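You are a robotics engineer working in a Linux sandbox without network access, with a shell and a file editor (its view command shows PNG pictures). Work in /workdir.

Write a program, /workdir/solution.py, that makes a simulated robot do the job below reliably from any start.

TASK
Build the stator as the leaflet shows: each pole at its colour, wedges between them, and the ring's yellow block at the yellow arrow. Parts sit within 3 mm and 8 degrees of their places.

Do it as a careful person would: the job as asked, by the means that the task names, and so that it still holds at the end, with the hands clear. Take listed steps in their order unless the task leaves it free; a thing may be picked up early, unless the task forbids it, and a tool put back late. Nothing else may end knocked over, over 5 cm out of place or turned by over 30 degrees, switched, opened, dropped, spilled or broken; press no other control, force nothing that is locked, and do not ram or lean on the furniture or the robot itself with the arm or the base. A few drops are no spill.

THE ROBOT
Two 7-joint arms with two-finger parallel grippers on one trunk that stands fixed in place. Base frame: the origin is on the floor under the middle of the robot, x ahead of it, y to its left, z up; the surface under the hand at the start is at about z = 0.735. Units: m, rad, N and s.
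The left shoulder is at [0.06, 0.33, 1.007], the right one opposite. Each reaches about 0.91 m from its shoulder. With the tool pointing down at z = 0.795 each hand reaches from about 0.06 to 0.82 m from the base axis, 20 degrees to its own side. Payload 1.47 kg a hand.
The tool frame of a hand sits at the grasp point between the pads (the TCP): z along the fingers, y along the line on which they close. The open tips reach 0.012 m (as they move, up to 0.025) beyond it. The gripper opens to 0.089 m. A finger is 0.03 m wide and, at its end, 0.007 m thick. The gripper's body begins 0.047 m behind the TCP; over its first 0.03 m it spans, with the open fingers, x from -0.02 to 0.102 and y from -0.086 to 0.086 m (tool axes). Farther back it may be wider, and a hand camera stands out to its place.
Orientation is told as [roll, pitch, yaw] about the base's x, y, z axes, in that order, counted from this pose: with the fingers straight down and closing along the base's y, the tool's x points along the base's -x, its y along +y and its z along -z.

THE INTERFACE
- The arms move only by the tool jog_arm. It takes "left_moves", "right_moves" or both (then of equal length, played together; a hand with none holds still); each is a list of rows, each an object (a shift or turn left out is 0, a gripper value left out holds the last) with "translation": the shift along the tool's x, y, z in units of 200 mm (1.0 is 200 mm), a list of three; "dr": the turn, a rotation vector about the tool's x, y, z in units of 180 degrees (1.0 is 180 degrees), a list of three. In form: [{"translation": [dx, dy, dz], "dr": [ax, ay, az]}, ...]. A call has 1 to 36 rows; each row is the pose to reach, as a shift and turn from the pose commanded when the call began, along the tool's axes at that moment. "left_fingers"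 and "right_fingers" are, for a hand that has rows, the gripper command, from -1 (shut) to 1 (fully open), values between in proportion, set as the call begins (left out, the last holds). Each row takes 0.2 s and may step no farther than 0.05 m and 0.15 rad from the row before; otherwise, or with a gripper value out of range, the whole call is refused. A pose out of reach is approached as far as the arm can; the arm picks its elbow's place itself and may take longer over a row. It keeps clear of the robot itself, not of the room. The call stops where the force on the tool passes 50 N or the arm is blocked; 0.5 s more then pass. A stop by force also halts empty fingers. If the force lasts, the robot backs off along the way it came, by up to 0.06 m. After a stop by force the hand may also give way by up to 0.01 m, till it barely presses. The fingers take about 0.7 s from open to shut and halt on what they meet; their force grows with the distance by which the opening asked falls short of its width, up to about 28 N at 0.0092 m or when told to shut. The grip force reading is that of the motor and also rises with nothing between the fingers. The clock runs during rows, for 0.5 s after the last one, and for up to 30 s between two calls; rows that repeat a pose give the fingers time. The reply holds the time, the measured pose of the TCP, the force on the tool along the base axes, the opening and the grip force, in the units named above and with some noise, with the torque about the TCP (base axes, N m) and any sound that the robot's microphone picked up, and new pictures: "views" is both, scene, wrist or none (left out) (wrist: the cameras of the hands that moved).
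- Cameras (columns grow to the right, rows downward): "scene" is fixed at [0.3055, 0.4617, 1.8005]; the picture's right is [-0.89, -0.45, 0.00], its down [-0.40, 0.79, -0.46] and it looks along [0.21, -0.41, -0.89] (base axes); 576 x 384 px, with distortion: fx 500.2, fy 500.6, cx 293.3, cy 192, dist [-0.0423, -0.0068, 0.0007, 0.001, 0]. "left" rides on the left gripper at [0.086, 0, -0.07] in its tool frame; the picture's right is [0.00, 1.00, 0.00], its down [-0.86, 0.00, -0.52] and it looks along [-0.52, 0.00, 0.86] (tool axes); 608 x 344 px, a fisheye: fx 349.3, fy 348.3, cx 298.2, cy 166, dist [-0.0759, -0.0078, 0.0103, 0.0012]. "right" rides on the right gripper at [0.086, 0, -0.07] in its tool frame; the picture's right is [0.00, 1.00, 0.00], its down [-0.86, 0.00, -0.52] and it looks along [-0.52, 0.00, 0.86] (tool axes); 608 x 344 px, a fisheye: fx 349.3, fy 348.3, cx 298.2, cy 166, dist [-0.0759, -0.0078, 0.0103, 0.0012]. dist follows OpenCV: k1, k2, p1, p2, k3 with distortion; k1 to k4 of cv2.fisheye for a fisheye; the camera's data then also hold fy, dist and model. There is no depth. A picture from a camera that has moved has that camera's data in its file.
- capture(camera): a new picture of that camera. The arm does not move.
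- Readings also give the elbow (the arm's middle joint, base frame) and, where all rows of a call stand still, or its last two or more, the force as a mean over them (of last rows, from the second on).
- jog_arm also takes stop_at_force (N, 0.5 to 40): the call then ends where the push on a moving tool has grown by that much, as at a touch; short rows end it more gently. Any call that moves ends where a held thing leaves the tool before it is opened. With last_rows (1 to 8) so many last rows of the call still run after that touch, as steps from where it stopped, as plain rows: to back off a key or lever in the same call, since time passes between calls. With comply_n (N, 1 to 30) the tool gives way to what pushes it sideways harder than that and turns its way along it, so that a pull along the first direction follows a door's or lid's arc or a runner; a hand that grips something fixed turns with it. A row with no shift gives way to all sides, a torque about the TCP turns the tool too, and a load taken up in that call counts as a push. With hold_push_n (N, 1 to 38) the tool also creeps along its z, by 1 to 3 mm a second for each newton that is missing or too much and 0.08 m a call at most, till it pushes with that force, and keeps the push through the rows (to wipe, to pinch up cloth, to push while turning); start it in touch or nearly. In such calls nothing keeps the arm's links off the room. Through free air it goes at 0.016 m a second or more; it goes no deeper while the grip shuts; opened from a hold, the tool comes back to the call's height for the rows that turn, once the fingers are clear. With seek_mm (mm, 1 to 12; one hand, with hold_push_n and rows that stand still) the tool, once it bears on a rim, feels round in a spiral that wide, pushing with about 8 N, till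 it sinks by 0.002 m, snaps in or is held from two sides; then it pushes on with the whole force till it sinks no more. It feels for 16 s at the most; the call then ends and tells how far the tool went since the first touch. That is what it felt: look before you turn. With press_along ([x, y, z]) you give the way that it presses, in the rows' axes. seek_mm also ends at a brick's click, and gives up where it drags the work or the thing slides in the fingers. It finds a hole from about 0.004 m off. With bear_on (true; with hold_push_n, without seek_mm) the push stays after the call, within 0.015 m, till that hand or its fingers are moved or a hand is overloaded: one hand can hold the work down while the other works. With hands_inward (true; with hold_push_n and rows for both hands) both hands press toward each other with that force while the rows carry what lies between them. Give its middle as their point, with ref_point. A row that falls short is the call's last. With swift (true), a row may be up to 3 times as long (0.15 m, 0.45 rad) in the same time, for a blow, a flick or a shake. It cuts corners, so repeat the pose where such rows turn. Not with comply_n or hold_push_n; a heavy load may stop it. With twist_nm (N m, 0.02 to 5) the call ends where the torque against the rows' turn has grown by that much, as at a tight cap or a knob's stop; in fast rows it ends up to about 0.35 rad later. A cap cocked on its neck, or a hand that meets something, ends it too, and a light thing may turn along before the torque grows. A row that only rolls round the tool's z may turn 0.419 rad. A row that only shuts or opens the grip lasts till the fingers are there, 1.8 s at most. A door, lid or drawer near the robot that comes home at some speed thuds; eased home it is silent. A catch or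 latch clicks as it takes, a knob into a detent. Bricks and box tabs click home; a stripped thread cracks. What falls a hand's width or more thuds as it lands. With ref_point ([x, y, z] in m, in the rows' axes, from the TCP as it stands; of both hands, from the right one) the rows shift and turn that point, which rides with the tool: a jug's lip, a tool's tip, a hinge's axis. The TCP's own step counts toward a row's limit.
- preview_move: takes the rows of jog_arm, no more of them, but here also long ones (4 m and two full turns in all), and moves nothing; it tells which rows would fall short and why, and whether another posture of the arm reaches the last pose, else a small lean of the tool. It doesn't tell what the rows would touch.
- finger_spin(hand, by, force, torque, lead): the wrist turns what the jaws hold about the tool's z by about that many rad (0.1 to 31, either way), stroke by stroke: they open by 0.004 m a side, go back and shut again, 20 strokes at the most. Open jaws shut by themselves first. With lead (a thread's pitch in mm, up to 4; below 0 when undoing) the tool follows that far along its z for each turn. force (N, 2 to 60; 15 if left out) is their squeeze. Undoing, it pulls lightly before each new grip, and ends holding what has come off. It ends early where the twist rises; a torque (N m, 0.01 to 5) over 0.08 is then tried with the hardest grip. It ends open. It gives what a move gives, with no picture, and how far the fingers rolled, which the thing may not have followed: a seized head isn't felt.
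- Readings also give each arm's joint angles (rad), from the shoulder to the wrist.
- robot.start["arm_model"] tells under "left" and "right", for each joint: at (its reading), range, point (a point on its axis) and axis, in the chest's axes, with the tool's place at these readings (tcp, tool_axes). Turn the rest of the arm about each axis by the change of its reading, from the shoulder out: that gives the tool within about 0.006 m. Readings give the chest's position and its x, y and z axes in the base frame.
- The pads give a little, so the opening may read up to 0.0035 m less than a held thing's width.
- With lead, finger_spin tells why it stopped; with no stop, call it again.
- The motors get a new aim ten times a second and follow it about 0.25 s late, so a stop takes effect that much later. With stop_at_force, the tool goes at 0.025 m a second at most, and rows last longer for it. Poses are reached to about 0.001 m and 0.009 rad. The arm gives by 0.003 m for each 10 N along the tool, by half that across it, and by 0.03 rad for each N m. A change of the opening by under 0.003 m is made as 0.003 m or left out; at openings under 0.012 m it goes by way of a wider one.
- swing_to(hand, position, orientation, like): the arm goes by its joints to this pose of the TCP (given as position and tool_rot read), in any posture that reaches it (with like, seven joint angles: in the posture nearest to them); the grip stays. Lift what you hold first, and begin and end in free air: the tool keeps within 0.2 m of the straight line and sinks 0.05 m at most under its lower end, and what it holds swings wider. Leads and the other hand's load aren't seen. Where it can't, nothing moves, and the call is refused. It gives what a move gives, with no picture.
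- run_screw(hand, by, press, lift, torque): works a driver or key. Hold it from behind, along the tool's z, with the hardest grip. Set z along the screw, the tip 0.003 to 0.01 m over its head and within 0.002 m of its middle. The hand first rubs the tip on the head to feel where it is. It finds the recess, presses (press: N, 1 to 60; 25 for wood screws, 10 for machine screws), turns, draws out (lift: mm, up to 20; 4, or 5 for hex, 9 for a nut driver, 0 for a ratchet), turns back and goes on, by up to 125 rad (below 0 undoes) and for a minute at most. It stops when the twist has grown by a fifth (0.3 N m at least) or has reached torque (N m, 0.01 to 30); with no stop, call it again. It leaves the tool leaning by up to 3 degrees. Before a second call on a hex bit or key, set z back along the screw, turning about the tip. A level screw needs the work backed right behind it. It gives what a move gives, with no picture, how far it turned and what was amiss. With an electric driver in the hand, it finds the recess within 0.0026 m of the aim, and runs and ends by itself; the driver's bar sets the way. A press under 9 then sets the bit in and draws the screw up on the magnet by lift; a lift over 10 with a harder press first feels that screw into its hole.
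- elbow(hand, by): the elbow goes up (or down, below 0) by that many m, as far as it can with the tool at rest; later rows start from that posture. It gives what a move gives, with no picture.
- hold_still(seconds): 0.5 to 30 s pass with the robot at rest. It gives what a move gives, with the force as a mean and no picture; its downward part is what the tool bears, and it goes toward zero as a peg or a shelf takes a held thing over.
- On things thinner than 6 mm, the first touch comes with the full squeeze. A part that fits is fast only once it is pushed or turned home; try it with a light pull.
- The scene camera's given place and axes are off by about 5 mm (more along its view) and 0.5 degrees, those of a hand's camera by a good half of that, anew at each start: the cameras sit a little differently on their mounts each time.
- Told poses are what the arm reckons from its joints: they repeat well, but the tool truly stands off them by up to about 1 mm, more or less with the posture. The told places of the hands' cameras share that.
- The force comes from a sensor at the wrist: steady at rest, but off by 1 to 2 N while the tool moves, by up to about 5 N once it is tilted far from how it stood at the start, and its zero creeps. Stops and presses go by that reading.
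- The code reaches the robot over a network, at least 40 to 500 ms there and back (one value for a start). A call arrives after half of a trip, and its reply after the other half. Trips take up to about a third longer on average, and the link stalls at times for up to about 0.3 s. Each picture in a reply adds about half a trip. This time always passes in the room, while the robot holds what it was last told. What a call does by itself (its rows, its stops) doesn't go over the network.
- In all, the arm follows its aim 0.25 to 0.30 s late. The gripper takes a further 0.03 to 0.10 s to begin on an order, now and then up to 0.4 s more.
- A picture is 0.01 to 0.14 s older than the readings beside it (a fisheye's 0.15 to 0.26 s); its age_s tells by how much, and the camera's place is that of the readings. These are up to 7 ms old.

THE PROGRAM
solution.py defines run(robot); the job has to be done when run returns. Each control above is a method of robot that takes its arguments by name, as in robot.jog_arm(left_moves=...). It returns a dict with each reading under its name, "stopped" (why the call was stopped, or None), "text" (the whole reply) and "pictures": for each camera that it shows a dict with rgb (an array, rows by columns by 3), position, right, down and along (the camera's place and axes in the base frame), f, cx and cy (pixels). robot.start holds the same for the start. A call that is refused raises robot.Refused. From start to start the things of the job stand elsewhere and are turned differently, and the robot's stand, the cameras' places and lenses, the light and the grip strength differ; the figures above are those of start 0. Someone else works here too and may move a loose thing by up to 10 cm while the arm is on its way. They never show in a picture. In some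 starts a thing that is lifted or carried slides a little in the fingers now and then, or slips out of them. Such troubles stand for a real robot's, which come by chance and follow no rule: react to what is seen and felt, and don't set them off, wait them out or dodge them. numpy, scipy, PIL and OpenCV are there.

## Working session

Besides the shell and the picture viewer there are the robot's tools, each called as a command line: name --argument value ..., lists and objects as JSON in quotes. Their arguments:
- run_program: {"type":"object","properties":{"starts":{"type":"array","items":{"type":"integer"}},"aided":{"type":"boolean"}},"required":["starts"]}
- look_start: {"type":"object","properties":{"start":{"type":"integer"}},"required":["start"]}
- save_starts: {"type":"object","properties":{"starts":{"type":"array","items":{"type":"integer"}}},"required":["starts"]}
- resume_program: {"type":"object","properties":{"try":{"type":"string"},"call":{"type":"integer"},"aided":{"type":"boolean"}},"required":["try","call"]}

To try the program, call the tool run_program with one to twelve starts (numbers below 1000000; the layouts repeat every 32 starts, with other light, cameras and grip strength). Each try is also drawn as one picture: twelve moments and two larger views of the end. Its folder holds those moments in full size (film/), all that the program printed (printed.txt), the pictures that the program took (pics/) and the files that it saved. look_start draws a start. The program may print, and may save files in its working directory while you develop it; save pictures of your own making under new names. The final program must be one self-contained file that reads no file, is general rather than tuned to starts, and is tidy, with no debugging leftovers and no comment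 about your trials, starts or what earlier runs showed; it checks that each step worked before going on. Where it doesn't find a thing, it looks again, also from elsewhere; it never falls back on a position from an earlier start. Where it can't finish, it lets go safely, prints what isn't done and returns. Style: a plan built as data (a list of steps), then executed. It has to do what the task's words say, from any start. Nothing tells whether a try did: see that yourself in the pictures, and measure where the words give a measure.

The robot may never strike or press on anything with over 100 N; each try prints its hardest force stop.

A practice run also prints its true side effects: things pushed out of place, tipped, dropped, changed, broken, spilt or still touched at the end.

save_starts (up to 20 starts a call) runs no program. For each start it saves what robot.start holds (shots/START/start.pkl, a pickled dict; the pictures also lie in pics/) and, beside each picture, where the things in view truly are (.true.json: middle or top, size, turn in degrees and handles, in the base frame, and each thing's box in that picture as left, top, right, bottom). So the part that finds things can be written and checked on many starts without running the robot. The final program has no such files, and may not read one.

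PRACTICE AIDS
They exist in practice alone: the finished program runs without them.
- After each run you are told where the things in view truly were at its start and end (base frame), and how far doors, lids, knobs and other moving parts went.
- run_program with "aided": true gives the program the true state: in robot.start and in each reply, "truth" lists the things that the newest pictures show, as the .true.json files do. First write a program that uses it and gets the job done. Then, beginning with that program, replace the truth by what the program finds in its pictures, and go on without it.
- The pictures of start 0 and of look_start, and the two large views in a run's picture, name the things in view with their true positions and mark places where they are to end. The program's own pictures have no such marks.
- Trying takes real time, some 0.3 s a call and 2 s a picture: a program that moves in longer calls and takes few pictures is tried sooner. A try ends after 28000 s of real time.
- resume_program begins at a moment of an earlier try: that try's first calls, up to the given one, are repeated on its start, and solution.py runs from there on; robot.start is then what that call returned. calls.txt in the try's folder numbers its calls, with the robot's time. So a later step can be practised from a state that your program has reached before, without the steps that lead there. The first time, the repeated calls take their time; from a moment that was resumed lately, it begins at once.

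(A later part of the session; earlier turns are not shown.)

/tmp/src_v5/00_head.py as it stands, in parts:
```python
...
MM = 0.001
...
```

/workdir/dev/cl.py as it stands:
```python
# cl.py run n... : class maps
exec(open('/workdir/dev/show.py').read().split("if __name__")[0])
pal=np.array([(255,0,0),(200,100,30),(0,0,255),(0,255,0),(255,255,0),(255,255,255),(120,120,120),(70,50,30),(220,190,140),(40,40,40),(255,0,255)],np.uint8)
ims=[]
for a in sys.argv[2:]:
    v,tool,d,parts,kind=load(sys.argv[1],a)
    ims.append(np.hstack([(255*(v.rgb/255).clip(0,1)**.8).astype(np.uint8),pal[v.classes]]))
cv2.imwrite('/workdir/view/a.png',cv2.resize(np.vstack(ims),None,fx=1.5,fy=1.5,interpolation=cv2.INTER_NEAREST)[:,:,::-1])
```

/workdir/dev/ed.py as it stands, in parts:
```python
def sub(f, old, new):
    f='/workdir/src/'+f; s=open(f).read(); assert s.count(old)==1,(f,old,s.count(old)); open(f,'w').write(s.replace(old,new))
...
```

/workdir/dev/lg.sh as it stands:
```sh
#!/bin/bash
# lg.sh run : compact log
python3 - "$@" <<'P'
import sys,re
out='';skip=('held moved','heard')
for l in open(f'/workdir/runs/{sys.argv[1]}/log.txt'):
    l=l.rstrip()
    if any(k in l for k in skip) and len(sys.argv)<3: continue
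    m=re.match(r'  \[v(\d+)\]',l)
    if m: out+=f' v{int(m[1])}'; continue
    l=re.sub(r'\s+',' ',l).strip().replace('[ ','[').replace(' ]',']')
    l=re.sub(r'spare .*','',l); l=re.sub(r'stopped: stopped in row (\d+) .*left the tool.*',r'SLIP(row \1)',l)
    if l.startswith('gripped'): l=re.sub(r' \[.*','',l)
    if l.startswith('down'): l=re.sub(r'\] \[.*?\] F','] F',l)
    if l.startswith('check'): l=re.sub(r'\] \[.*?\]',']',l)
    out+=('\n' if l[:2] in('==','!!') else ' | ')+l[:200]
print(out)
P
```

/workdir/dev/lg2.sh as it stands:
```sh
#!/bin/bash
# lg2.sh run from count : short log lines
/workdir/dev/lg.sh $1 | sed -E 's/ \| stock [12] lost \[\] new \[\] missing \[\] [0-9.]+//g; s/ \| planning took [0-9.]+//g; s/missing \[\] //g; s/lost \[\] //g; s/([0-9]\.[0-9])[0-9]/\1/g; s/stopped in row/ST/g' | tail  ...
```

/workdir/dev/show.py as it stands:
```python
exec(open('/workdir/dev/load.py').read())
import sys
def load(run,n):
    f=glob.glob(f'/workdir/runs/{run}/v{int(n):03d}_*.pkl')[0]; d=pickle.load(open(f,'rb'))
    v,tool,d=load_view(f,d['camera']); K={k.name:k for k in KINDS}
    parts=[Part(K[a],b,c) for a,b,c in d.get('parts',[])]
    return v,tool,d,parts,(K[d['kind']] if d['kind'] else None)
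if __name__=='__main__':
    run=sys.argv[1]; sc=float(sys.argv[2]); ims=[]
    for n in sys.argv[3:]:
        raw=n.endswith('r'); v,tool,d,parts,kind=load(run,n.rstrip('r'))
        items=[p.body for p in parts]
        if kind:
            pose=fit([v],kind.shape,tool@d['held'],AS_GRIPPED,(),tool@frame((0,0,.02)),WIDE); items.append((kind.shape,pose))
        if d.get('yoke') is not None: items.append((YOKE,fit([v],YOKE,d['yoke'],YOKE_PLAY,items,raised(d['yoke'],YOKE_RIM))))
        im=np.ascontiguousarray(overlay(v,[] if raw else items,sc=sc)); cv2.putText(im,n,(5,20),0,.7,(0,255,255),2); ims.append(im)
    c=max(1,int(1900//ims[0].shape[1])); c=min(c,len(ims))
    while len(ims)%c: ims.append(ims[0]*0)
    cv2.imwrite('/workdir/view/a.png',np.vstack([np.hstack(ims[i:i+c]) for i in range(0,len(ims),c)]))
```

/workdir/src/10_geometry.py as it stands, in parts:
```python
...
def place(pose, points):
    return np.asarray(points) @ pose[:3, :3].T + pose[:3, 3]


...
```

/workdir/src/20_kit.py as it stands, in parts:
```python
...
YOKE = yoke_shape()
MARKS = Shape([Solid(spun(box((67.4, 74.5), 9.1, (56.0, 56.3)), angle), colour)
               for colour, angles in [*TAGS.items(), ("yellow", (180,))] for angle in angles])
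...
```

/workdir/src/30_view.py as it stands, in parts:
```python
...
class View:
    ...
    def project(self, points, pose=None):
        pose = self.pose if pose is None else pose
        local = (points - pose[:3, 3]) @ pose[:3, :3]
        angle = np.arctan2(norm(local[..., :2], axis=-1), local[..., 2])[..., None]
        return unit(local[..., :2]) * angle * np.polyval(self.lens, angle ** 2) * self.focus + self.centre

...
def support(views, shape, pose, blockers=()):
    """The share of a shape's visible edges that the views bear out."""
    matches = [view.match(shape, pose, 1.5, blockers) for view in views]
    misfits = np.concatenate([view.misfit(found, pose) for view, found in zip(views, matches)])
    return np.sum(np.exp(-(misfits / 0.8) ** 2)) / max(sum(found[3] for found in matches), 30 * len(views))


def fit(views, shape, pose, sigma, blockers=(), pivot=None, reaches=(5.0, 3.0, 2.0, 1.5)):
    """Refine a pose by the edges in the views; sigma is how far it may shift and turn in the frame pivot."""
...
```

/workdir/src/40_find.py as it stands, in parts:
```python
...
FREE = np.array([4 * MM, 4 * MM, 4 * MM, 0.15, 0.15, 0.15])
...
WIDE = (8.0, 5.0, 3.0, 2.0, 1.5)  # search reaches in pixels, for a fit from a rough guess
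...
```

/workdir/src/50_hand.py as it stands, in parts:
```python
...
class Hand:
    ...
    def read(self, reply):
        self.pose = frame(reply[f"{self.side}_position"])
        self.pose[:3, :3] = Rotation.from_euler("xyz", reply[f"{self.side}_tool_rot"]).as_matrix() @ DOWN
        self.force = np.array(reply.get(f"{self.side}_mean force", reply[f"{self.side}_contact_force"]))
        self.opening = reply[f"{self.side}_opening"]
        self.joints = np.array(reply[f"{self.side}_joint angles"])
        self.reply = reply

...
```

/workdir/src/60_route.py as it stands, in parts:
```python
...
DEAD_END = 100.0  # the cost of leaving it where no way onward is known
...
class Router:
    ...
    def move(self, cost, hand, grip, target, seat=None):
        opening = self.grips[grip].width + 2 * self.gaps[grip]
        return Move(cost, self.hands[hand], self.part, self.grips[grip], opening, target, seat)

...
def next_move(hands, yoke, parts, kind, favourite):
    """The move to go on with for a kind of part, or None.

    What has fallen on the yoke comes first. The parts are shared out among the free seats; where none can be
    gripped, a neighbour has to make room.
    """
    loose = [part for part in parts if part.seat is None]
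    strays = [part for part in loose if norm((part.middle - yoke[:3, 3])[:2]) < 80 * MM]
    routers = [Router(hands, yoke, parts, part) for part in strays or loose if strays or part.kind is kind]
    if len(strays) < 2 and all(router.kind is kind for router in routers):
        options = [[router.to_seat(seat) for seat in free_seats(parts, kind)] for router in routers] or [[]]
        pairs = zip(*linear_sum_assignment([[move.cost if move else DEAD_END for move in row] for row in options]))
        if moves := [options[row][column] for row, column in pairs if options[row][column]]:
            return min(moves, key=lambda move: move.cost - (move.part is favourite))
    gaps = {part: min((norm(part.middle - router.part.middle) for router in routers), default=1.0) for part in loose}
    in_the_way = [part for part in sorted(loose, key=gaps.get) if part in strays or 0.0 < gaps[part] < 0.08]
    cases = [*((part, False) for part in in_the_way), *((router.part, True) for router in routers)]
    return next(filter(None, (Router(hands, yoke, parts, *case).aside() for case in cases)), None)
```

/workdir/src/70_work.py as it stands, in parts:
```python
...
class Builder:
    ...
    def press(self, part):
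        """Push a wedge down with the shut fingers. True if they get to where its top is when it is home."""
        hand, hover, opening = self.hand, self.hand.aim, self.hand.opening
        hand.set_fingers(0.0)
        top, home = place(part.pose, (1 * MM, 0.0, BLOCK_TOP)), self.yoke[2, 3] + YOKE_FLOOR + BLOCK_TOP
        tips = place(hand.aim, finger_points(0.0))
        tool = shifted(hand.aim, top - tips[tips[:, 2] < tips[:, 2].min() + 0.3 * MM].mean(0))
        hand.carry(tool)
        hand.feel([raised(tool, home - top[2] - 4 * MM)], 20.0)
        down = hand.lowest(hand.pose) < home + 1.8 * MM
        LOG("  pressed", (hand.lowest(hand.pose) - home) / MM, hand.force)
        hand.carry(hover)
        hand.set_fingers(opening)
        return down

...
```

save_starts --starts '[5059,5060,5061,5062,5063,5064,5065,5066,5067,5068,5069,5070,5071,5072,5073,5074,5075,5076,5077,5078]'

```text
shots/5059: start.pkl, pics/000_scene.true.json, pics/000_right.true.json, pics/000_left.true.json
shots/5060: start.pkl, pics/000_scene.true.json, pics/000_right.true.json, pics/000_left.true.json
shots/5061: start.pkl, pics/000_scene.true.json, pics/000_right.true.json, pics/000_left.true.json
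shots/5062: start.pkl, pics/000_scene.true.json, pics/000_right.true.json, pics/000_left.true.json
shots/5063: start.pkl, pics/000_scene.true.json, pics/000_right.true.json, pics/000_left.true.json
shots/5064: start.pkl, pics/000_scene.true.json, pics/000_right.true.json, pics/000_left.true.json
shots/5065: start.pkl, pics/000_scene.true.json, pics/000_right.true.json, pics/000_left.true.json
shots/5066: start.pkl, pics/000_scene.true.json, pics/000_right.true.json, pics/000_left.true.json
shots/5067: start.pkl, pics/000_scene.true.json, pics/000_right.true.json, pics/000_left.true.json
shots/5068: start.pkl, pics/000_scene.true.json, pics/000_right.true.json, pics/000_left.true.json
shots/5069: start.pkl, pics/000_scene.true.json, pics/000_right.true.json, pics/000_left.true.json
shots/5070: start.pkl, pics/000_scene.true.json, pics/000_right.true.json, pics/000_left.true.json
shots/5071: start.pkl, pics/000_scene.true.json, pics/000_right.true.json, pics/000_left.true.json
shots/5072: start.pkl, pics/000_scene.true.json, pics/000_right.true.json, pics/000_left.true.json
shots/5073: start.pkl, pics/000_scene.true.json, pics/000_right.true.json, pics/000_left.true.json
shots/5074: start.pkl, pics/000_scene.true.json, pics/000_right.true.json, pics/000_left.true.json
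shots/5075: start.pkl, pics/000_scene.true.json, pics/000_right.true.json, pics/000_left.true.json
shots/5076: start.pkl, pics/000_scene.true.json, pics/000_right.true.json, pics/000_left.true.json
shots/5077: start.pkl, pics/000_scene.true.json, pics/000_right.true.json, pics/000_left.true.json
shots/5078: start.pkl, pics/000_scene.true.json, pics/000_right.true.json, pics/000_left.true.json
```

save_starts --starts '[5079,5080,5081,5082,5083,5084,5085,5086,5087,5088,5089,5090,5091,5092,5093,5094,5095,5096,5097,5098]'

```text
shots/5079: start.pkl, pics/000_scene.true.json, pics/000_right.true.json, pics/000_left.true.json
shots/5080: start.pkl, pics/000_scene.true.json, pics/000_right.true.json, pics/000_left.true.json
shots/5081: start.pkl, pics/000_scene.true.json, pics/000_right.true.json, pics/000_left.true.json
shots/5082: start.pkl, pics/000_scene.true.json, pics/000_right.true.json, pics/000_left.true.json
shots/5083: start.pkl, pics/000_scene.true.json, pics/000_right.true.json, pics/000_left.true.json
shots/5084: start.pkl, pics/000_scene.true.json, pics/000_right.true.json, pics/000_left.true.json
shots/5085: start.pkl, pics/000_scene.true.json, pics/000_right.true.json, pics/000_left.true.json
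shots/5086: start.pkl, pics/000_scene.true.json, pics/000_right.true.json, pics/000_left.true.json
shots/5087: start.pkl, pics/000_scene.true.json, pics/000_right.true.json, pics/000_left.true.json
shots/5088: start.pkl, pics/000_scene.true.json, pics/000_right.true.json, pics/000_left.true.json
shots/5089: start.pkl, pics/000_scene.true.json, pics/000_right.true.json, pics/000_left.true.json
shots/5090: start.pkl, pics/000_scene.true.json, pics/000_right.true.json, pics/000_left.true.json
shots/5091: start.pkl, pics/000_scene.true.json, pics/000_right.true.json, pics/000_left.true.json
shots/5092: start.pkl, pics/000_scene.true.json, pics/000_right.true.json, pics/000_left.true.json
shots/5093: start.pkl, pics/000_scene.true.json, pics/000_right.true.json, pics/000_left.true.json
shots/5094: start.pkl, pics/000_scene.true.json, pics/000_right.true.json, pics/000_left.true.json
shots/5095: start.pkl, pics/000_scene.true.json, pics/000_right.true.json, pics/000_left.true.json
shots/5096: start.pkl, pics/000_scene.true.json, pics/000_right.true.json, pics/000_left.true.json
shots/5097: start.pkl, pics/000_scene.true.json, pics/000_right.true.json, pics/000_left.true.json
shots/5098: start.pkl, pics/000_scene.true.json, pics/000_right.true.json, pics/000_left.true.json
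```

```bash
cd /workdir; export OMP_NUM_THREADS=1; cat > dev/lum2.py <<'E'
import glob,pickle,numpy as np,cv2
rows=[]
for f in glob.glob('/workdir/shots/*/start.pkl'):
    s=int(f.split('/')[-2]); d=pickle.load(open(f,'rb'))
    for side in ('left','right','scene'):
        im=np.asarray(d['pictures'][side]['rgb']); g=im[...,1].astype(np.float32)
        rows.append((side,s,g.mean(),(im.max(2)>=250).mean(),im.reshape(-1,3).mean(0),np.median(abs(g-cv2.blur(g,(3,3)))),im))
ims=[]
for side in ('left','right','scene'):
    L=sorted([r for r in rows if r[0]==side],key=lambda r:r[2]); print(side,len(L),np.percentile([r[2] for r in L],[5,25,50,75,95]).round())
    print('  dark',[(r[1],round(r[2])) for r in L[:6]]); print('  bright',[(r[1],round(r[2]),round(r[3],2)) for r in L[-6:]])
    C=np.array([np.log(r[4]/r[4][1])[[0,2]] for r in L]); print('  cast',C.min(0).round(2),C.max(0).round(2),'noise',sorted(round(float(r[5]),1) for r in L)[-4:])
    if side!='scene':
        row=[]
        for r in L[:3]+L[-3:]:
            im=cv2.resize(r[6],(304,172),interpolation=cv2.INTER_AREA)[:,:,::-1].copy(); cv2.putText(im,f'{r[1]} {side}',(5,20),0,.6,(255,0,255),2); row.append(im)
        ims.append(np.hstack(row))
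cv2.imwrite('/workdir/view/a.png',np.vstack(ims))
E
python dev/lum2.py
```

```text
left 132 [ 98. 107. 116. 126. 143.]
  dark [(5035, 49), (20, 85), (5093, 94), (5092, 94), (5000, 97), (5069, 97)]
  bright [(15, 144, np.float64(0.01)), (21, 145, np.float64(0.01)), (5025, 145, np.float64(0.01)), (5048, 145, np.float64(0.02)), (5042, 152, np.float64(0.04)), (5001, 156, np.float64(0.02))]
  cast [-0.08 -0.27] [ 0.15 -0.02] noise [1.4, 1.4, 1.4, 1.4]
right 132 [ 88.  98. 105. 113. 129.]
  dark [(5000, 77), (5009, 78), (5096, 81), (3, 83), (5092, 87), (5070, 87)]
  bright [(5046, 133, np.float64(0.02)), (5083, 134, np.float64(0.02)), (5036, 135, np.float64(0.02)), (5086, 136, np.float64(0.0)), (2074, 218, np.float64(0.57)), (5080, 221, np.float64(0.61))]
  cast [-0.04 -0.28] [ 0.21 -0.08] noise [1.4, 1.4, 1.6, 1.6]
scene 132 [ 96. 106. 111. 119. 137.]
  dark [(5013, 83), (5050, 87), (5074, 89), (6, 91), (5037, 93), (5000, 94)]
  bright [(5086, 142, np.float64(0.07)), (5003, 142, np.float64(0.03)), (5095, 143, np.float64(0.01)), (5036, 146, np.float64(0.23)), (5058, 149, np.float64(0.05)), (28, 154, np.float64(0.04))]
  cast [-0.04 -0.19] [0.16 0.03] noise [1.6, 1.6, 1.6, 1.6]
```

View /workdir/view/a.png

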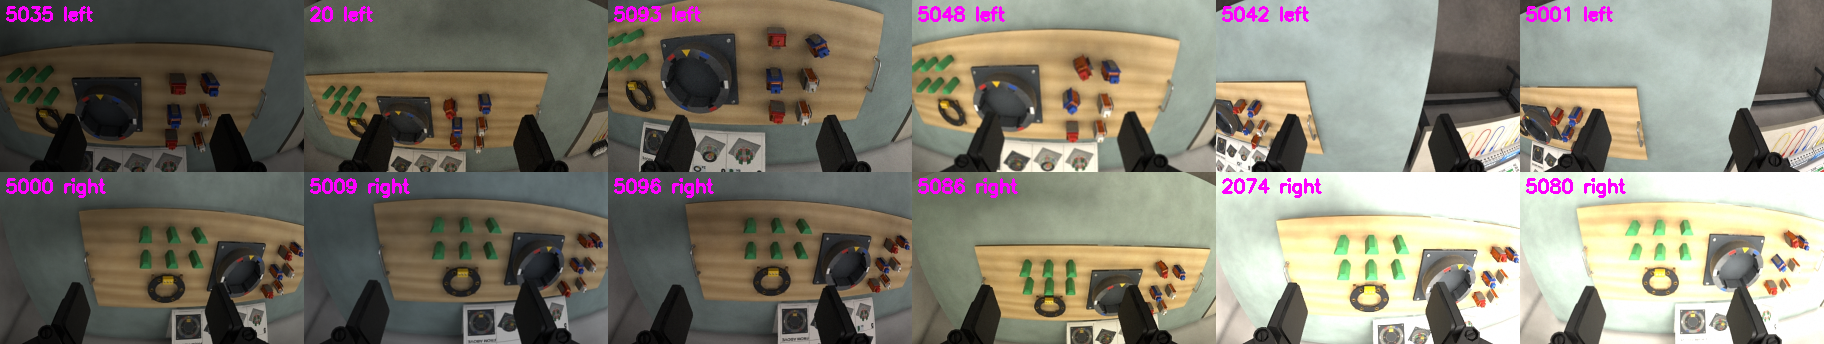

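```bash
cd /workdir; export OMP_NUM_THREADS=1; python - <<'E'
import pickle,numpy as np,glob
for side,ss in (('right',(2074,5080,26,5018,5050,5082,24,5016,5048)),('left',(5035,11,5003,5067))):
  for s in ss:
    im=np.asarray(pickle.load(open(f'/workdir/shots/{s}/start.pkl','rb'))['pictures'][side]['rgb'])
    g=im[...,1]
    print(side,s,np.percentile(g,[2,5,10,15,25,35,50,75]).round(),im[290:320,110:150].reshape(-1,3).mean(0).round())
exec(open('/workdir/dev/show.py').read().split("if __name__")[0])
for n in (6,7,8,34):
    v,tool,d,parts,kind=load('026_start2074',n)
    y=fit([v],YOKE,d['yoke'],FREE*(2,2,2,.05,.05,1),(),reaches=(12,*WIDE))
    print(n,round(support([v],YOKE,y),2),[(m.stuff,v.rgb[tuple(v.project(place(y,m.middle)).round().astype(int)[::-1].clip(0,[343,607]))].round().astype(int).tolist()) for m in MARKS.solids])
E
cat dev/tr.py; cat dev/tk.py; cat dev/ty.py
```

```text
right 2074 [ 58.  71.  99. 144. 214. 232. 252. 255.] [67. 63. 59.]
right 5080 [ 61.  74. 108. 153. 218. 238. 253. 255.] [77. 75. 69.]
right 26 [ 20.  26.  40.  63.  91.  99. 110. 138.] [33. 29. 24.]
right 5018 [ 18.  25.  35.  57.  85.  93. 104. 123.] [23. 21. 19.]
right 5050 [ 19.  26.  41.  62.  88.  96. 104. 124.] [25. 23. 21.]
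right 5082 [ 20.  28.  42.  63.  91.  98. 108. 134.] [24. 23. 21.]
right 24 [ 15.  22.  39.  59.  76.  83.  94. 121.] [18. 18. 17.]
right 5016 [ 17.  22.  31.  47.  78.  87.  93. 111.] [20. 19. 16.]
right 5048 [ 19.  26.  40.  62.  90.  98. 110. 132.] [27. 25. 23.]
left 5035 [ 4.  7. 13. 22. 39. 48. 55. 64.] [7. 6. 6.]
left 11 [ 23.  30.  39.  58.  82. 131. 148. 161.] [27. 30. 28.]
left 5003 [ 21.  29.  42.  62.  80. 139. 158. 172.] [30. 29. 29.]
left 5067 [ 15.  23.  36.  52.  91. 107. 116. 125.] [22. 18. 15.]
6 0.81 [('red', [255, 140, 127]), ('red', [253, 181, 172]), ('white', [255, 255, 255]), ('white', [255, 255, 254]), ('blue', [150, 179, 254]), ('blue', [139, 204, 255]), ('yellow', [255, 255, 112])]
7 0.78 [('red', [255, 134, 118]), ('red', [255, 78, 66]), ('white', [255, 255, 255]), ('white', [255, 255, 255]), ('blue', [206, 235, 254]), ('blue', [128, 190, 254]), ('yellow', [255, 255, 124])]
8 0.67 [('red', [255, 132, 118]), ('red', [255, 238, 226]), ('white', [254, 255, 255]), ('white', [255, 255, 255]), ('blue', [255, 254, 254]), ('blue', [99, 153, 255]), ('yellow', [254, 254, 234])]
34 0.66 [('red', [253, 164, 148]), ('red', [254, 229, 216]), ('white', [254, 255, 255]), ('white', [255, 254, 255]), ('blue', [205, 255, 255]), ('blue', [150, 228, 255]), ('yellow', [255, 254, 195])]
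# tr.py [cases] : regression of the stereo search on fallen parts
exec(open('/workdir/dev/show.py').read().split("if __name__")[0])
from multiprocessing import Pool
CASES="""012_5:48,49 012_6:60,61 012_7:23,24 012_9:25,26 014_10:81,82 014_10:157,158 014_23:26,27 014_8:11,12 014_8:45,46 014_8:63,64 014_9:50,51 014_9:75,76 015_11:69,70 015_14:70,71 015_6:60,61 020_215:27,28 020_215:46,47 020_215:95,96 020_220:32,33 020_220:34,35 020_220:44,45 020_220:46,47 020_220:50,51 020_221:33,34 020_222:80,81 020_222:82,83 020_222:84,85 020_222:86,87 020_224:31,32 020_226:54,55 020_226:56,57 020_226:60,61 020_226:62,63""".split()
def one(a):
    run,ns=a.split(':'); run=f'{run.split("_")[0]}_start{run.split("_")[1]}'; L=[load(run,n) for n in ns.split(',')]
    views=[l[0] for l in L]; yoke=L[0][2]['yoke']
    parts=[p for p in L[0][3] if p.seat is not None or (tilt_of(p.pose)<0.1 and norm((p.middle-yoke[:3,3])[:2])>0.1 and abs(p.pose[2,3]-BOARD_Z)<0.012)]
    n=len(parts); t=time.time(); Search(views,yoke,parts).run(); out=[]
    for p in parts[n:]:
        if p.upright and abs(p.pose[2,3]-BOARD_Z)<0.004: continue
        bl=[(YOKE,yoke)]+[q.body for q in parts if q is not p]
        pen=max(-s.distance(place(inv(w),p.corners)).min() for s,w in bl+[(FIXTURES,yoke)])
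        out.append(f"{p.kind.name} {(p.middle*1000).round().astype(int).tolist()} {np.degrees(tilt_of(p.pose)):.0f} m{best_fit(views,p.kind,[p.pose],bl)[0]:.2f} pen{pen*1000:.0f}")
    return f"{a} {'; '.join(out)} t{time.time()-t:.0f}"
with Pool(2) as pool:
    for r in pool.imap(one,sys.argv[1:] or CASES): print(r,flush=True)
# tk.py pattern out : all checks again
exec(open('/workdir/dev/show.py').read().split("if __name__")[0])
import re
out={}; t=time.time()
for run in sorted(sum([glob.glob('/workdir/runs/0'+p) for p in sys.argv[2:]],[])):
    if not glob.glob(run+'/log.txt'): continue
    L=open(run+'/log.txt').read()
    for pre,n in re.findall(r'\n([^\n]*)\n  \[v(\d+)\] t=[\d.]+\n  check',L):
        v,tool,d,parts,kind=load(run.split('/')[-1],n)
        c=[p for p in parts if p.seat is None and norm((p.middle-d['yoke'][:3,3])[:2])<.07]
        if not c: continue
        part=min(c,key=lambda p:norm((p.middle-place(tool,(0,0,.07)))[:2])); kind=part.kind
        blockers=[(YOKE,d['yoke']),*(p.body for p in parts if p is not part)]
        yoke=fit([v],YOKE,d['yoke'],YOKE_PLAY,[p.body for p in parts],raised(d['yoke'],YOKE_RIM),(12.0,*WIDE))
        goal=min((yoke@s for s in kind.seats),key=lambda g:norm((g-part.pose)[:2,3]))
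        heights=ticks(0.0,max(16*MM,part.pose[2,3]-goal[2,3]+8*MM),4*MM)
        fits=[fit([v],kind.shape,raised(goal,h),IN_SEAT,blockers) for h in heights]
        m,pose=best_fit([v],kind,fits,blockers,0.08*(heights>0)*(kind is not WEDGE))
        out[run.split('/')[-1],n]=(kind.name,'pressed' in pre,m,(inv(goal)@pose)[2,3]/MM)
pickle.dump(out,open(sys.argv[1],'wb')); print(len(out),time.time()-t)
# ty.py pattern : support of the yoke in the in-hand and check views, with the yoke believed elsewhere
exec(open('/workdir/dev/show.py').read().split("if __name__")[0])
import re,collections
res=collections.defaultdict(list); rng=np.random.default_rng(0)
for run in sorted(glob.glob('/workdir/runs/0'+sys.argv[1])):
    L=open(run+'/log.txt').read()
    for n,what in re.findall(r'\[v(\d+)\] t=[\d.]+\n  (in hand|check)',L):
        v,tool,d,parts,kind=load(run.split('/')[-1],n)
        blockers=[p.body for p in parts]+([(kind.shape,tool@d['held'])] if kind else [])
        if norm((tool-d['yoke'])[:2,3])>0.09: continue
        ref=fit([v],YOKE,d['yoke'],YOKE_PLAY,blockers,raised(d['yoke'],YOKE_RIM))
        for off in (0,2,4,6,10,30):
            a=rng.uniform(0,6.3); y0=shifted(d['yoke'],np.array([np.cos(a),np.sin(a),0])*off*MM)
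            y=fit([v],YOKE,y0,YOKE_PLAY,blockers,raised(y0,YOKE_RIM),(12.0,*WIDE))
            if ref is None: ref=y
            s=support([v],YOKE,y,blockers); res[off].append((s,norm((y-ref)[:3,3])/MM))
            if off==0 and s<0.65: print(run,n,what,round(s,2))
for off,r in res.items():
    r=np.array(r); bad=r[:,1]>1.0
    print(off,len(r),'support pct',np.percentile(r[:,0],[0,1,10,50,90,100]).round(2),'bad share',bad.mean().round(2),'support of bad',np.percentile(r[bad,0],[0,50,90,100]).round(2) if bad.any() else '')
print('at 0: dev from ref',np.percentile(np.array(res[0])[:,1],[50,90,99,100]).round(2))
```

```bash
cd /workdir; rm -rf /tmp/src_v6; cp -r src /tmp/src_v6; cat dev/ed.py; python - <<'E'
exec(open('dev/ed.py').read())
sub('60_route.py','''    What has fallen on the yoke comes first. The parts are shared out among the free seats; where none can be
    gripped, a neighbour has to make room.
    """
    loose''','''    What has fallen on the yoke comes first. The parts are shared out among the free seats, and the working hand
    keeps to its favourite if it can; where none can be gripped, a neighbour has to make room.
    """
    def price(move):
        return move.cost - DEAD_END / 2 * (move.part is favourite and move.hand is hands[0]) if move else DEAD_END

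    loose''')
sub('60_route.py','''[[move.cost if move else DEAD_END for move in row] for row in options]''','''[[price(move) for move in row] for row in options]''')
sub('60_route.py','''min(moves, key=lambda move: move.cost - (move.part is favourite))''','''min(moves, key=price)''')
sub('70_work.py','home + 1.8 * MM','home + 2.5 * MM')
E
dev/build.sh dev/debug.py; python dev/undefined.py
```

```text
def sub(f, old, new):
    f='/workdir/src/'+f; s=open(f).read(); assert s.count(old)==1,(f,old,s.count(old)); open(f,'w').write(s.replace(old,new))
def cut(f, a, b, new=''):
    f='/workdir/src/'+f; s=open(f).read(); i=s.index(a); j=s.index(b,i) if b else len(s); open(f,'w').write(s[:i]+new+s[j:])
undefined []
unused ['_']
```

run_program --starts '[5035,5080,2054]'

```text
start 5035: the program ran to its end; ended at 743 s after 365 calls; force stops 0; side effects: none; picture: runs/032_start5035/film.png
truly, at the start (base frame, m): red wound pole middle [0.568, 0.265, 0.784], turned -90.0 degrees; green slot wedge middle [0.537, -0.05, 0.78], turned -90.0 degrees; white wound pole middle [0.657, 0.342, 0.784], turned 0.0 degrees; green slot wedge middle [0.537, -0.112, 0.78], turned -90.0 degrees; blue wound pole middle [0.565, 0.34, 0.784], turned 90.0 degrees; green slot wedge middle [0.537, -0.174, 0.78], turned -90.0 degrees; red wound pole middle [0.748, 0.265, 0.784], turned -90.0 degrees; green slot wedge middle [0.602, -0.05, 0.78], turned -90.0 degrees; white wound pole middle [0.766, 0.351, 0.784], turned -155.0 degrees; green slot wedge middle [0.602, -0.112, 0.78], turned -90.0 degrees; blue wound pole middle [0.655, 0.265, 0.784], turned 90.0 degrees; green slot wedge middle [0.602, -0.174, 0.78], turned -90.0 degrees; connection ring middle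 [0.722, -0.115, 0.767], turned -90.0 degrees; stator yoke middle [0.652, 0.1, 0.775], turned -90.0 degrees; stator kit board middle [0.652, 0.1, 0.757], turned -90.0 degrees
truly, at the end (base frame, m): red wound pole middle [0.61, 0.076, 0.796], turned 120.0 degrees; green slot wedge middle [0.628, 0.057, 0.792], turned 150.0 degrees; white wound pole middle [0.652, 0.149, 0.796], turned 0.0 degrees; green slot wedge middle [0.677, 0.057, 0.792], turned -150.0 degrees; blue wound pole middle [0.694, 0.076, 0.796], turned -120.0 degrees; green slot wedge middle [0.602, 0.1, 0.792], turned 90.0 degrees; red wound pole middle [0.694, 0.125, 0.796], turned -60.0 degrees; green slot wedge middle [0.677, 0.144, 0.792], turned -30.0 degrees; white wound pole middle [0.652, 0.052, 0.796], turned 180.0 degrees; green slot wedge middle [0.701, 0.101, 0.792], turned -90.0 degrees; blue wound pole middle [0.61, 0.124, 0.796], turned 60.0 degrees; green slot wedge middle [0.627, 0.143, 0.792], turned 30.0 degrees; connection ring middle [0.652, 0.1, 0.835], turned -90.0 degrees
seat red pole 2 of 2: the red pole slipped out of the fingers
seat red pole 2 of 2: the fingers met something on their way to the red pole
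seat white pole 1 of 2: the white pole slipped out of the fingers
seat wedge 1 of 6: the wedge slipped out of the fingers
seat wedge 5 of 6: the wedge doesn't sit in the fingers as it should
The stator is built.

start 5080: the program ran to its end; ended at 692 s after 274 calls; force stops 0; side effects: none; picture: runs/032_start5080/film.png
truly, at the start (base frame, m): red wound pole middle [0.508, 0.181, 0.784], turned 30.0 degrees; green slot wedge middle [0.487, -0.15, 0.78], turned -90.0 degrees; white wound pole middle [0.607, 0.242, 0.784], turned 0.0 degrees; green slot wedge middle [0.487, -0.212, 0.78], turned -90.0 degrees; blue wound pole middle [0.515, 0.24, 0.784], turned 90.0 degrees; green slot wedge middle [0.487, -0.274, 0.78], turned -90.0 degrees; red wound pole middle [0.698, 0.165, 0.784], turned -90.0 degrees; green slot wedge middle [0.552, -0.15, 0.78], turned -90.0 degrees; white wound pole middle [0.697, 0.242, 0.784], turned 0.0 degrees; green slot wedge middle [0.552, -0.212, 0.78], turned -90.0 degrees; blue wound pole middle [0.593, 0.156, 0.784], turned 140.0 degrees; green slot wedge middle [0.552, -0.274, 0.78], turned -90.0 degrees; connection ring middle [0.672, -0.215, 0.767], turned -90.0 degrees; stator yoke middle [0.602, 0.0, 0.775], turned -90.0 degrees; stator kit board middle [0.602, 0.0, 0.757], turned -90.0 degrees
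truly, at the end (base frame, m): red wound pole middle [0.56, -0.024, 0.796], turned 120.0 degrees; green slot wedge middle [0.553, 0.0, 0.792], turned 89.0 degrees; white wound pole middle [0.602, -0.048, 0.796], turned 180.0 degrees; green slot wedge middle [0.652, 0.001, 0.792], turned -89.0 degrees; blue wound pole middle [0.56, 0.024, 0.796], turned 59.0 degrees; green slot wedge middle [0.577, 0.043, 0.792], turned 30.0 degrees; red wound pole middle [0.644, 0.025, 0.796], turned -60.0 degrees; green slot wedge middle [0.627, 0.043, 0.792], turned -29.0 degrees; white wound pole middle [0.602, 0.049, 0.796], turned 0.0 degrees; green slot wedge middle [0.626, -0.043, 0.792], turned -150.0 degrees; blue wound pole middle [0.644, -0.024, 0.796], turned -120.0 degrees; green slot wedge middle [0.577, -0.043, 0.792], turned 150.0 degrees; connection ring middle [0.603, 0.0, 0.835], turned -90.0 degrees
The stator is built.

start 2054: the program ran to its end; ended at 456 s after 242 calls; force stops 0; side effects: none; picture: runs/032_start2054/film.png
truly, at the start (base frame, m): red wound pole middle [0.618, 0.065, 0.784], turned -90.0 degrees; green slot wedge middle [0.587, -0.25, 0.78], turned -90.0 degrees; white wound pole middle [0.707, 0.141, 0.784], turned 0.0 degrees; green slot wedge middle [0.587, -0.312, 0.78], turned -90.0 degrees; blue wound pole middle [0.626, 0.122, 0.784], turned -168.0 degrees; green slot wedge middle [0.587, -0.374, 0.78], turned -90.0 degrees; red wound pole middle [0.808, 0.052, 0.784], turned 137.0 degrees; green slot wedge middle [0.652, -0.25, 0.78], turned -90.0 degrees; white wound pole middle [0.797, 0.141, 0.784], turned 0.0 degrees; green slot wedge middle [0.652, -0.312, 0.78], turned -90.0 degrees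; blue wound pole middle [0.723, 0.061, 0.784], turned -167.0 degrees; green slot wedge middle [0.652, -0.374, 0.78], turned -90.0 degrees; connection ring middle [0.772, -0.315, 0.767], turned -90.0 degrees
truly, at the end (base frame, m): red wound pole middle [0.744, -0.075, 0.796], turned -60.0 degrees; green slot wedge middle [0.727, -0.143, 0.792], turned -152.0 degrees; white wound pole middle [0.702, -0.149, 0.796], turned -180.0 degrees; green slot wedge middle [0.653, -0.1, 0.792], turned 90.0 degrees; blue wound pole middle [0.661, -0.076, 0.796], turned 60.0 degrees; green slot wedge middle [0.677, -0.057, 0.792], turned 30.0 degrees; red wound pole middle [0.66, -0.124, 0.796], turned 120.0 degrees; green slot wedge middle [0.752, -0.1, 0.792], turned -90.0 degrees; white wound pole middle [0.702, -0.052, 0.796], turned 0.0 degrees; green slot wedge middle [0.677, -0.143, 0.792], turned 150.0 degrees; blue wound pole middle [0.744, -0.124, 0.796], turned -121.0 degrees; green slot wedge middle [0.727, -0.057, 0.792], turned -30.0 degrees; connection ring middle [0.702, -0.1, 0.835], turned -91.0 degrees
The stator is built.
```

```bash
cd /workdir; export OMP_NUM_THREADS=1; dev/lg2.sh 032_start5035 1 60 330 | sed -E 's/lean.*tilt/tilt/; s/gripcost.*gripped/gr/; s/F \[[^]]*\] \w+//'; python dev/cl.py 032_start5035 3 5 14
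```

```text
 v1 v2 v3 v4 v5 | stock 1 new 6 missing ['wedge', 'ring'] 1.0 v6 | stock 1 new [('wedge', [537, -112, 780], 0), ('wedge', [537, -174, 780], 0), ('wedge', [537, -50, 780], 0), ('wedge', [602, -174, 780], 0), ('wedge', [602, -112, 780], 0), ('wedge', [602, -50, v7 | sight 0.7
== red pole left 1 0.2 tilt 0.1 gr 18.0 18.0 v8 | in hand 0.6 | down [0.1 -0.2 0.]   v9 | check [-0. -0.3 0.3] 0.6 v10 | sight 0.6
== red pole left 0 0.3 tilt 0.0 gr 18.0 18.0 | SLIP(row 4)
!! seat red pole 2 of 2: the red pole slipped out of the fingers [745.8 265.3 925.] 70.1 v11 v12 v13 | stock 2 new [('red pole', [748, 323, 761], 89)] 5.5 v14 v15 | sight 0.7
== red pole left None 23.7 tilt 88.9 gripcost 3.3 gap 6.0 -> [561.4 407.8 763.] 90
!! seat red pole 2 of 2: the fingers met something on their way to the red pole [754.9 299.6 788.8] 109.7 v16 v17 v18 | weak 0.0 | stock 2 lost ['red pole'] new [('red pole', [713, 272, 764], 90)] 5.4 v19 v20 | sight 0.7
== red pole left None 22.1 tilt 90.0 gr 32.8 33.3 v21 | in hand 0.7 | set down [0.1 0.2 -0.2] [-0.3 0. -1.5] v22 v23 | stock 2 new [('red pole', [587, 270, 763], 90)] 4.9 v24 v25 | sight 0.6
== red pole left None 10.1 tilt 90.0 gr 33.2 33.4 v26 | in hand 0.5 | set down [0.9 0.4 0.6] [-0.1 -0.2 -0.2] v27 | sight 0.7
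== red pole left 0 0.6 tilt 0.0 gr 14.0 14.0 v28 | in hand 0.7 | down [0.1 0.3 0.5]   v29 | check [0.2 0.2 -0.8] 0.5 v30 | sight 0.7
== white pole left 0 0.2 tilt 0.1 gr 18.0 18.0 | SLIP(row 4)
!! seat white pole 1 of 2: the white pole slipped out of the fingers [657.7 337.5 917.4] 268.3 v31 v32 v33 | stock 2 new [('white pole', [657, 339, 785], 0)] 1.9 v34 | sight 0.7
== white pole left 0 0.2 tilt 0.0 gr 18.0 18.0 v35 | in hand 0.6 | down [0.5 -0.2 0.]   v36 | check [-0.2 -0.1 0.9] 0.7 v37 | sight 0.7
== white pole left 1 0.8 tilt 0.1 gr 14.0 14.0 v38 | in hand 0.7 | down [0. 0.4 -0.4]   v39 | check [-0. 0.3 0.2] 0.5 v40 | sight 0.6
== blue pole left 0 0.2 tilt 0.1 gr 18.0 18.0 v41 | in hand 0.7 | down [0.1 -0.4 -0.]   v42 | check [-0.7 -0.2 0.3] 0.5 v43 | sight 0.7
== blue pole left 1 1.9 tilt 0.2 gr 14.0 14.0 v44 | in hand 0.5 | down [0.3 0.3 0.3]   v45 | check [0.1 0.4 0.3] 0.6 v46 | sight 0.7
== wedge left 2 0.3 tilt 0.0 gr 16.0 15.6 | SLIP(row 13)
!! seat wedge 1 of 6: the wedge slipped out of the fingers [580.3 131.7 932.4] 412.5 v47 v48 v49 | stock 2 new [('wedge', [515, 124, 757], 89)] 3.0 v50 | sight 0.6
== wedge left 4 0.4 tilt 0.0 gr 16.0 15.6 v51 | in hand 0.7 | down [-0.5 0.4 15.9]   v52 | check [0.2 0.4 0.5] 0.5 v53 | sight 0.5
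== wedge left 3 0.5 tilt 0.0 gr 16.0 15.6 v54 | in hand 0.8 | down [0.8 0.1 15.8]   v55 | check [0.4 -0. 0.1] 0.7 v56 | sight 0.7
== wedge left 0 0.6 tilt 0.1 gr 15.6 15.6 v57 | in hand 0.7 | down [-0.3 -0.6 15.3]   v58 | check [0.1 0.1 0.5] 0.6 v59 | sight 0.8
== wedge left 1 0.4 tilt 0.1 gr 15.6 15.6 v60 | in hand 0.6 | down [0.3 -0.1 15.6]   v61 | check [0.2 -0. 0.9] 0.6 v62 | sight 0.6
== wedge left 2 0.7 tilt 0.2 gr 16.0 15.6 v63 | in hand 0.1
!! seat wedge 5 of 6: the wedge doesn't sit in the fingers as it should [624.7 140.8 935.3] 567.4 v64 v65 v66 v67 | sight 0.5
== wedge left 2 1.1 tilt 0.1 gr 16.0 15.6 v68 | in hand 0.6 | down [0. -0.3 16.]   v69 | check [0. -0.1 1.5] 0.5 v70 v71 v72 v73 v74 | sight 0.8
== wedge right None 9.1 tilt 89.9 gr 17.2 22.9 v75 | in hand 0.7 | set down [0.4 0. 0.7] [0.2 0. 1.1] v76 | sight 0.7
== wedge right 5 0.4 tilt 0.2 gr 16.0 15.6 v77 | in hand 0.7 | down [0.1 0.3 15.7]   v78 | check [0.3 0.2 2.] 0.6 v79 | sight 0.8
== ring right 0 1.0 tilt 0.0 gr 18.0 17.6 v80 | in hand 0.7 | down [0.3 0.4 0.4]   v81 | check [-0.1 0.1 0.4] 0.7
```

View /workdir/view/a.png

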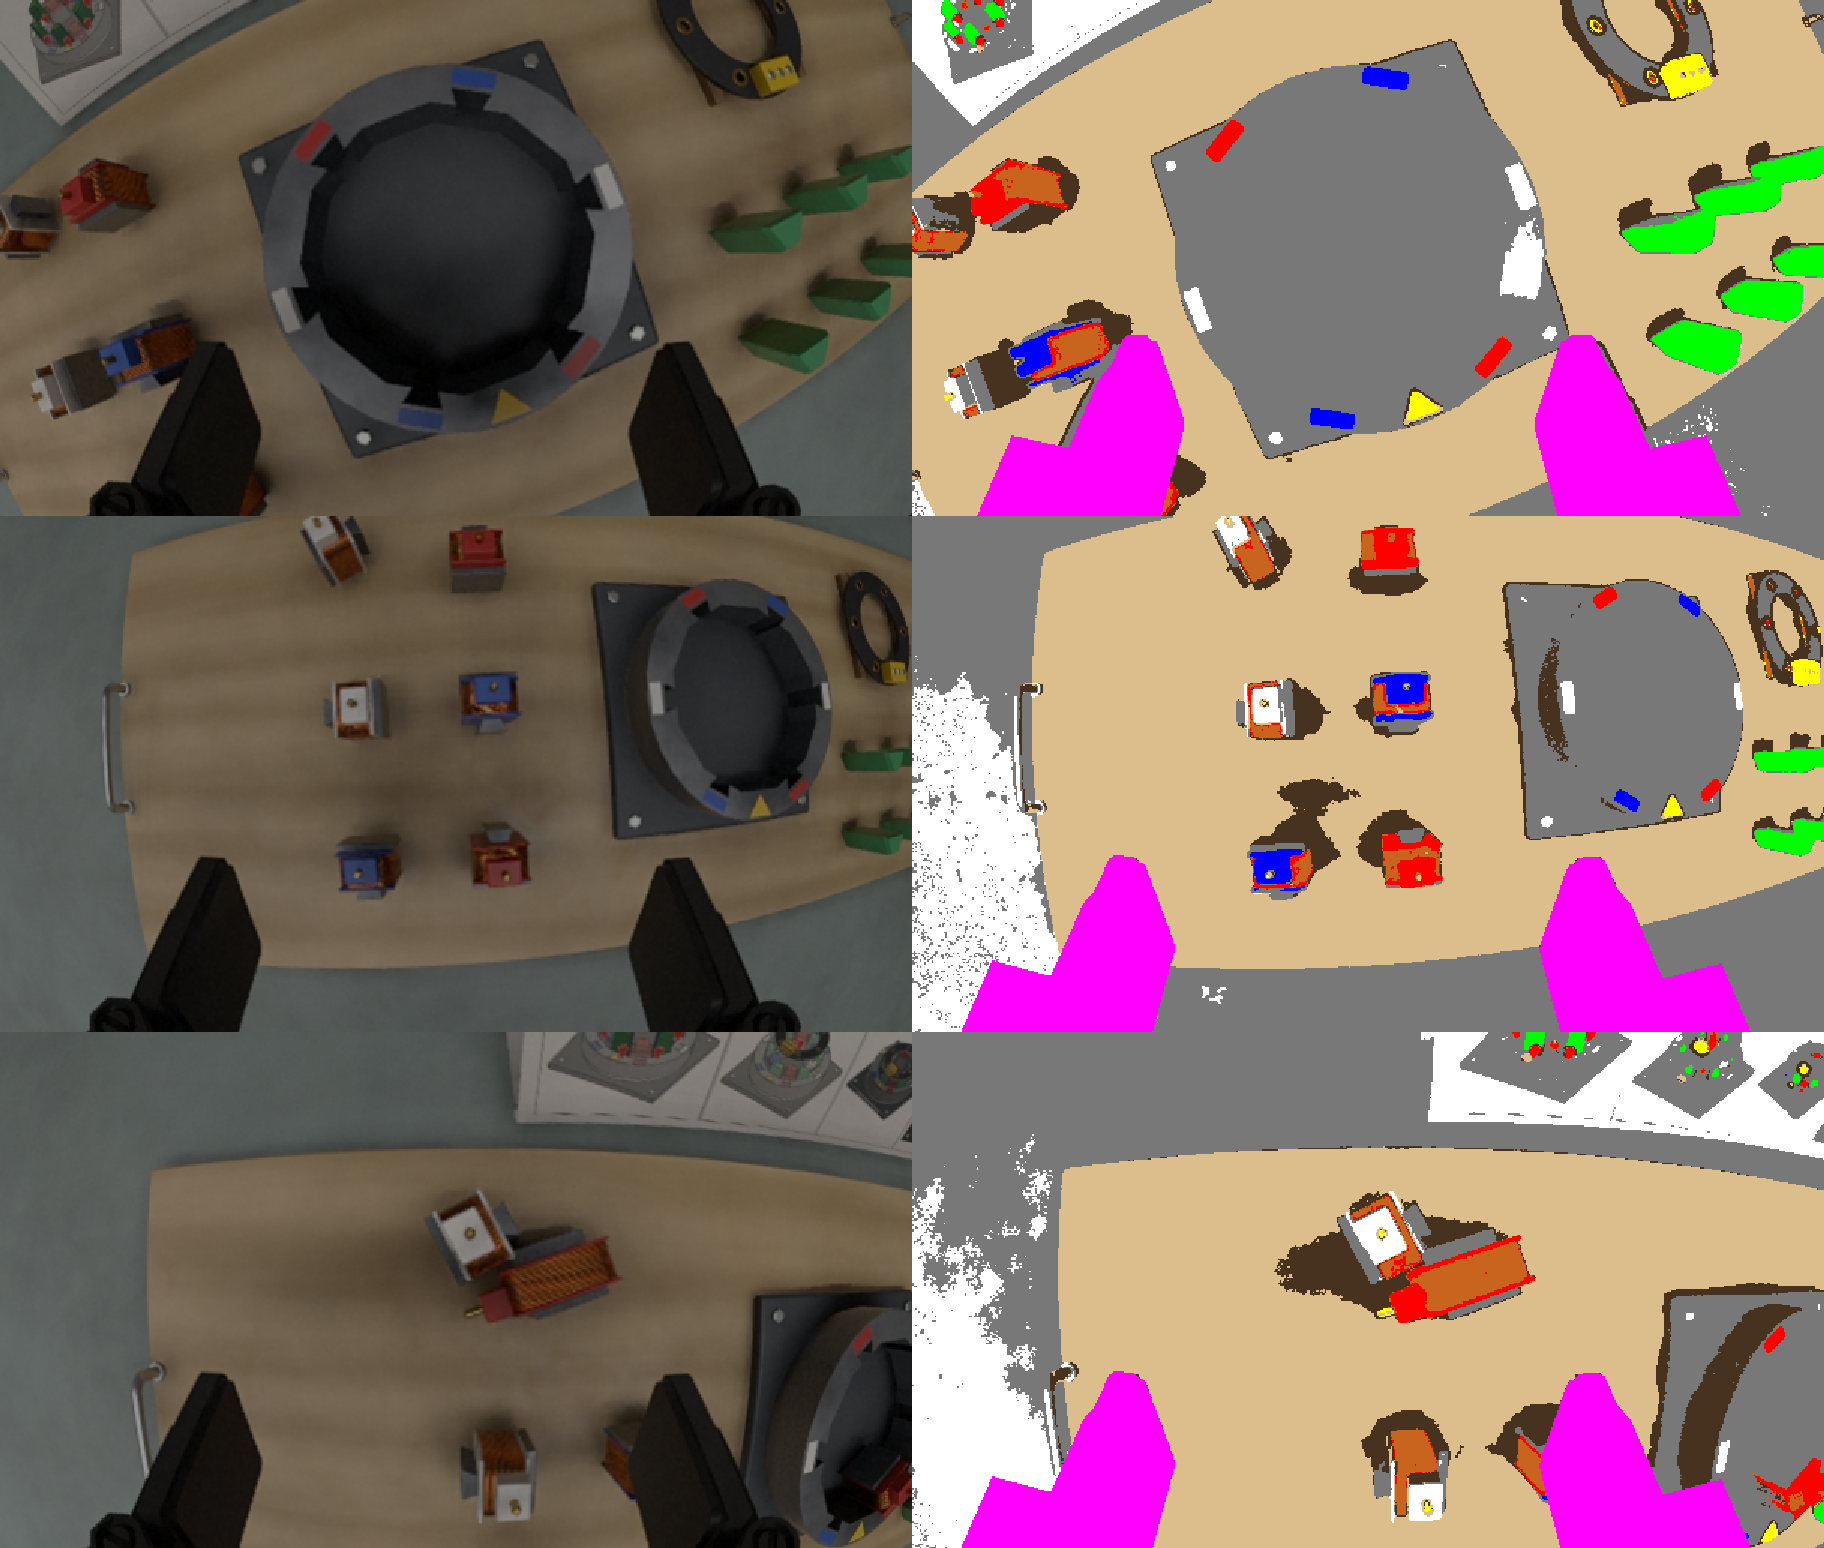

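```bash
cd /workdir; export OMP_NUM_THREADS=1; grep -n -A12 "gripcost 3.3" runs/032_start5035/log.txt | cut -c1-250; grep -n -B6 -A4 "in hand 0.1" runs/032_start5035/log.txt | cut -c1-200;  python dev/show.py 032_start5035 1.5 15 17 62 63 63r 67; python - <<'E'
import cv2,numpy as np
im=cv2.imread('/workdir/view/a.png'); cv2.imwrite('/workdir/view/a.png',(im*1.7).clip(0,255).astype(np.uint8))
E
```

```text
32:== red pole left None 23.7 lean 15.0 [747.4 322.1 763.8] tilt 88.91 gripcost 3.37 gap 6.0 -> [561.4 407.8 763. ] 90
33-!! seat red pole 2 of 2: the fingers met something on their way to the red pole [754.9 299.6 788.8] 109.7
34-  [v016] t=116.5
35-  [v017] t=120.2
36-  [v018] t=124.0
37-  weak 0.0
38-  stock 2 lost ['red pole'] new [('red pole', [713, 272, 764], 90)] missing [] 5.43
39-  [v019] t=134.9
40-  [v020] t=138.6
41-  sight 0.7
42-== red pole left None 22.1 lean 0.0 [712.2 271.5 763.1] tilt 90.0 gripcost 1.9 gap 6.0 -> [618.5 289.1 763. ] 90
43-  gripped 32.8 33.39 [-0.6 -0.2  0.4]
44-  [v021] t=157.7
170-  check [ 0.2 -0.   0.9] [ 0.4  3.1 -4.1] 0.65
171-  [v062] t=553.7
172-  sight 0.6
173-== wedge left 2 0.7 lean 30.19 [ 601.7 -174.6  779.9] tilt 0.22 gripcost 0.27 gap 6.0 -> [627.5 142.7 775.4] 0
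174-  gripped 16.0 15.6 [-0.4 -0.3  0.5]
175-  [v063] t=567.4
176:  in hand 0.19
177-  held moved [-0.  0. -0.] [0. 0. 0.] w 16.0
178-!! seat wedge 5 of 6: the wedge doesn't sit in the fingers as it should [624.7 140.8 935.3] 567.4
179-  [v064] t=587.9
180-  [v065] t=591.9
```

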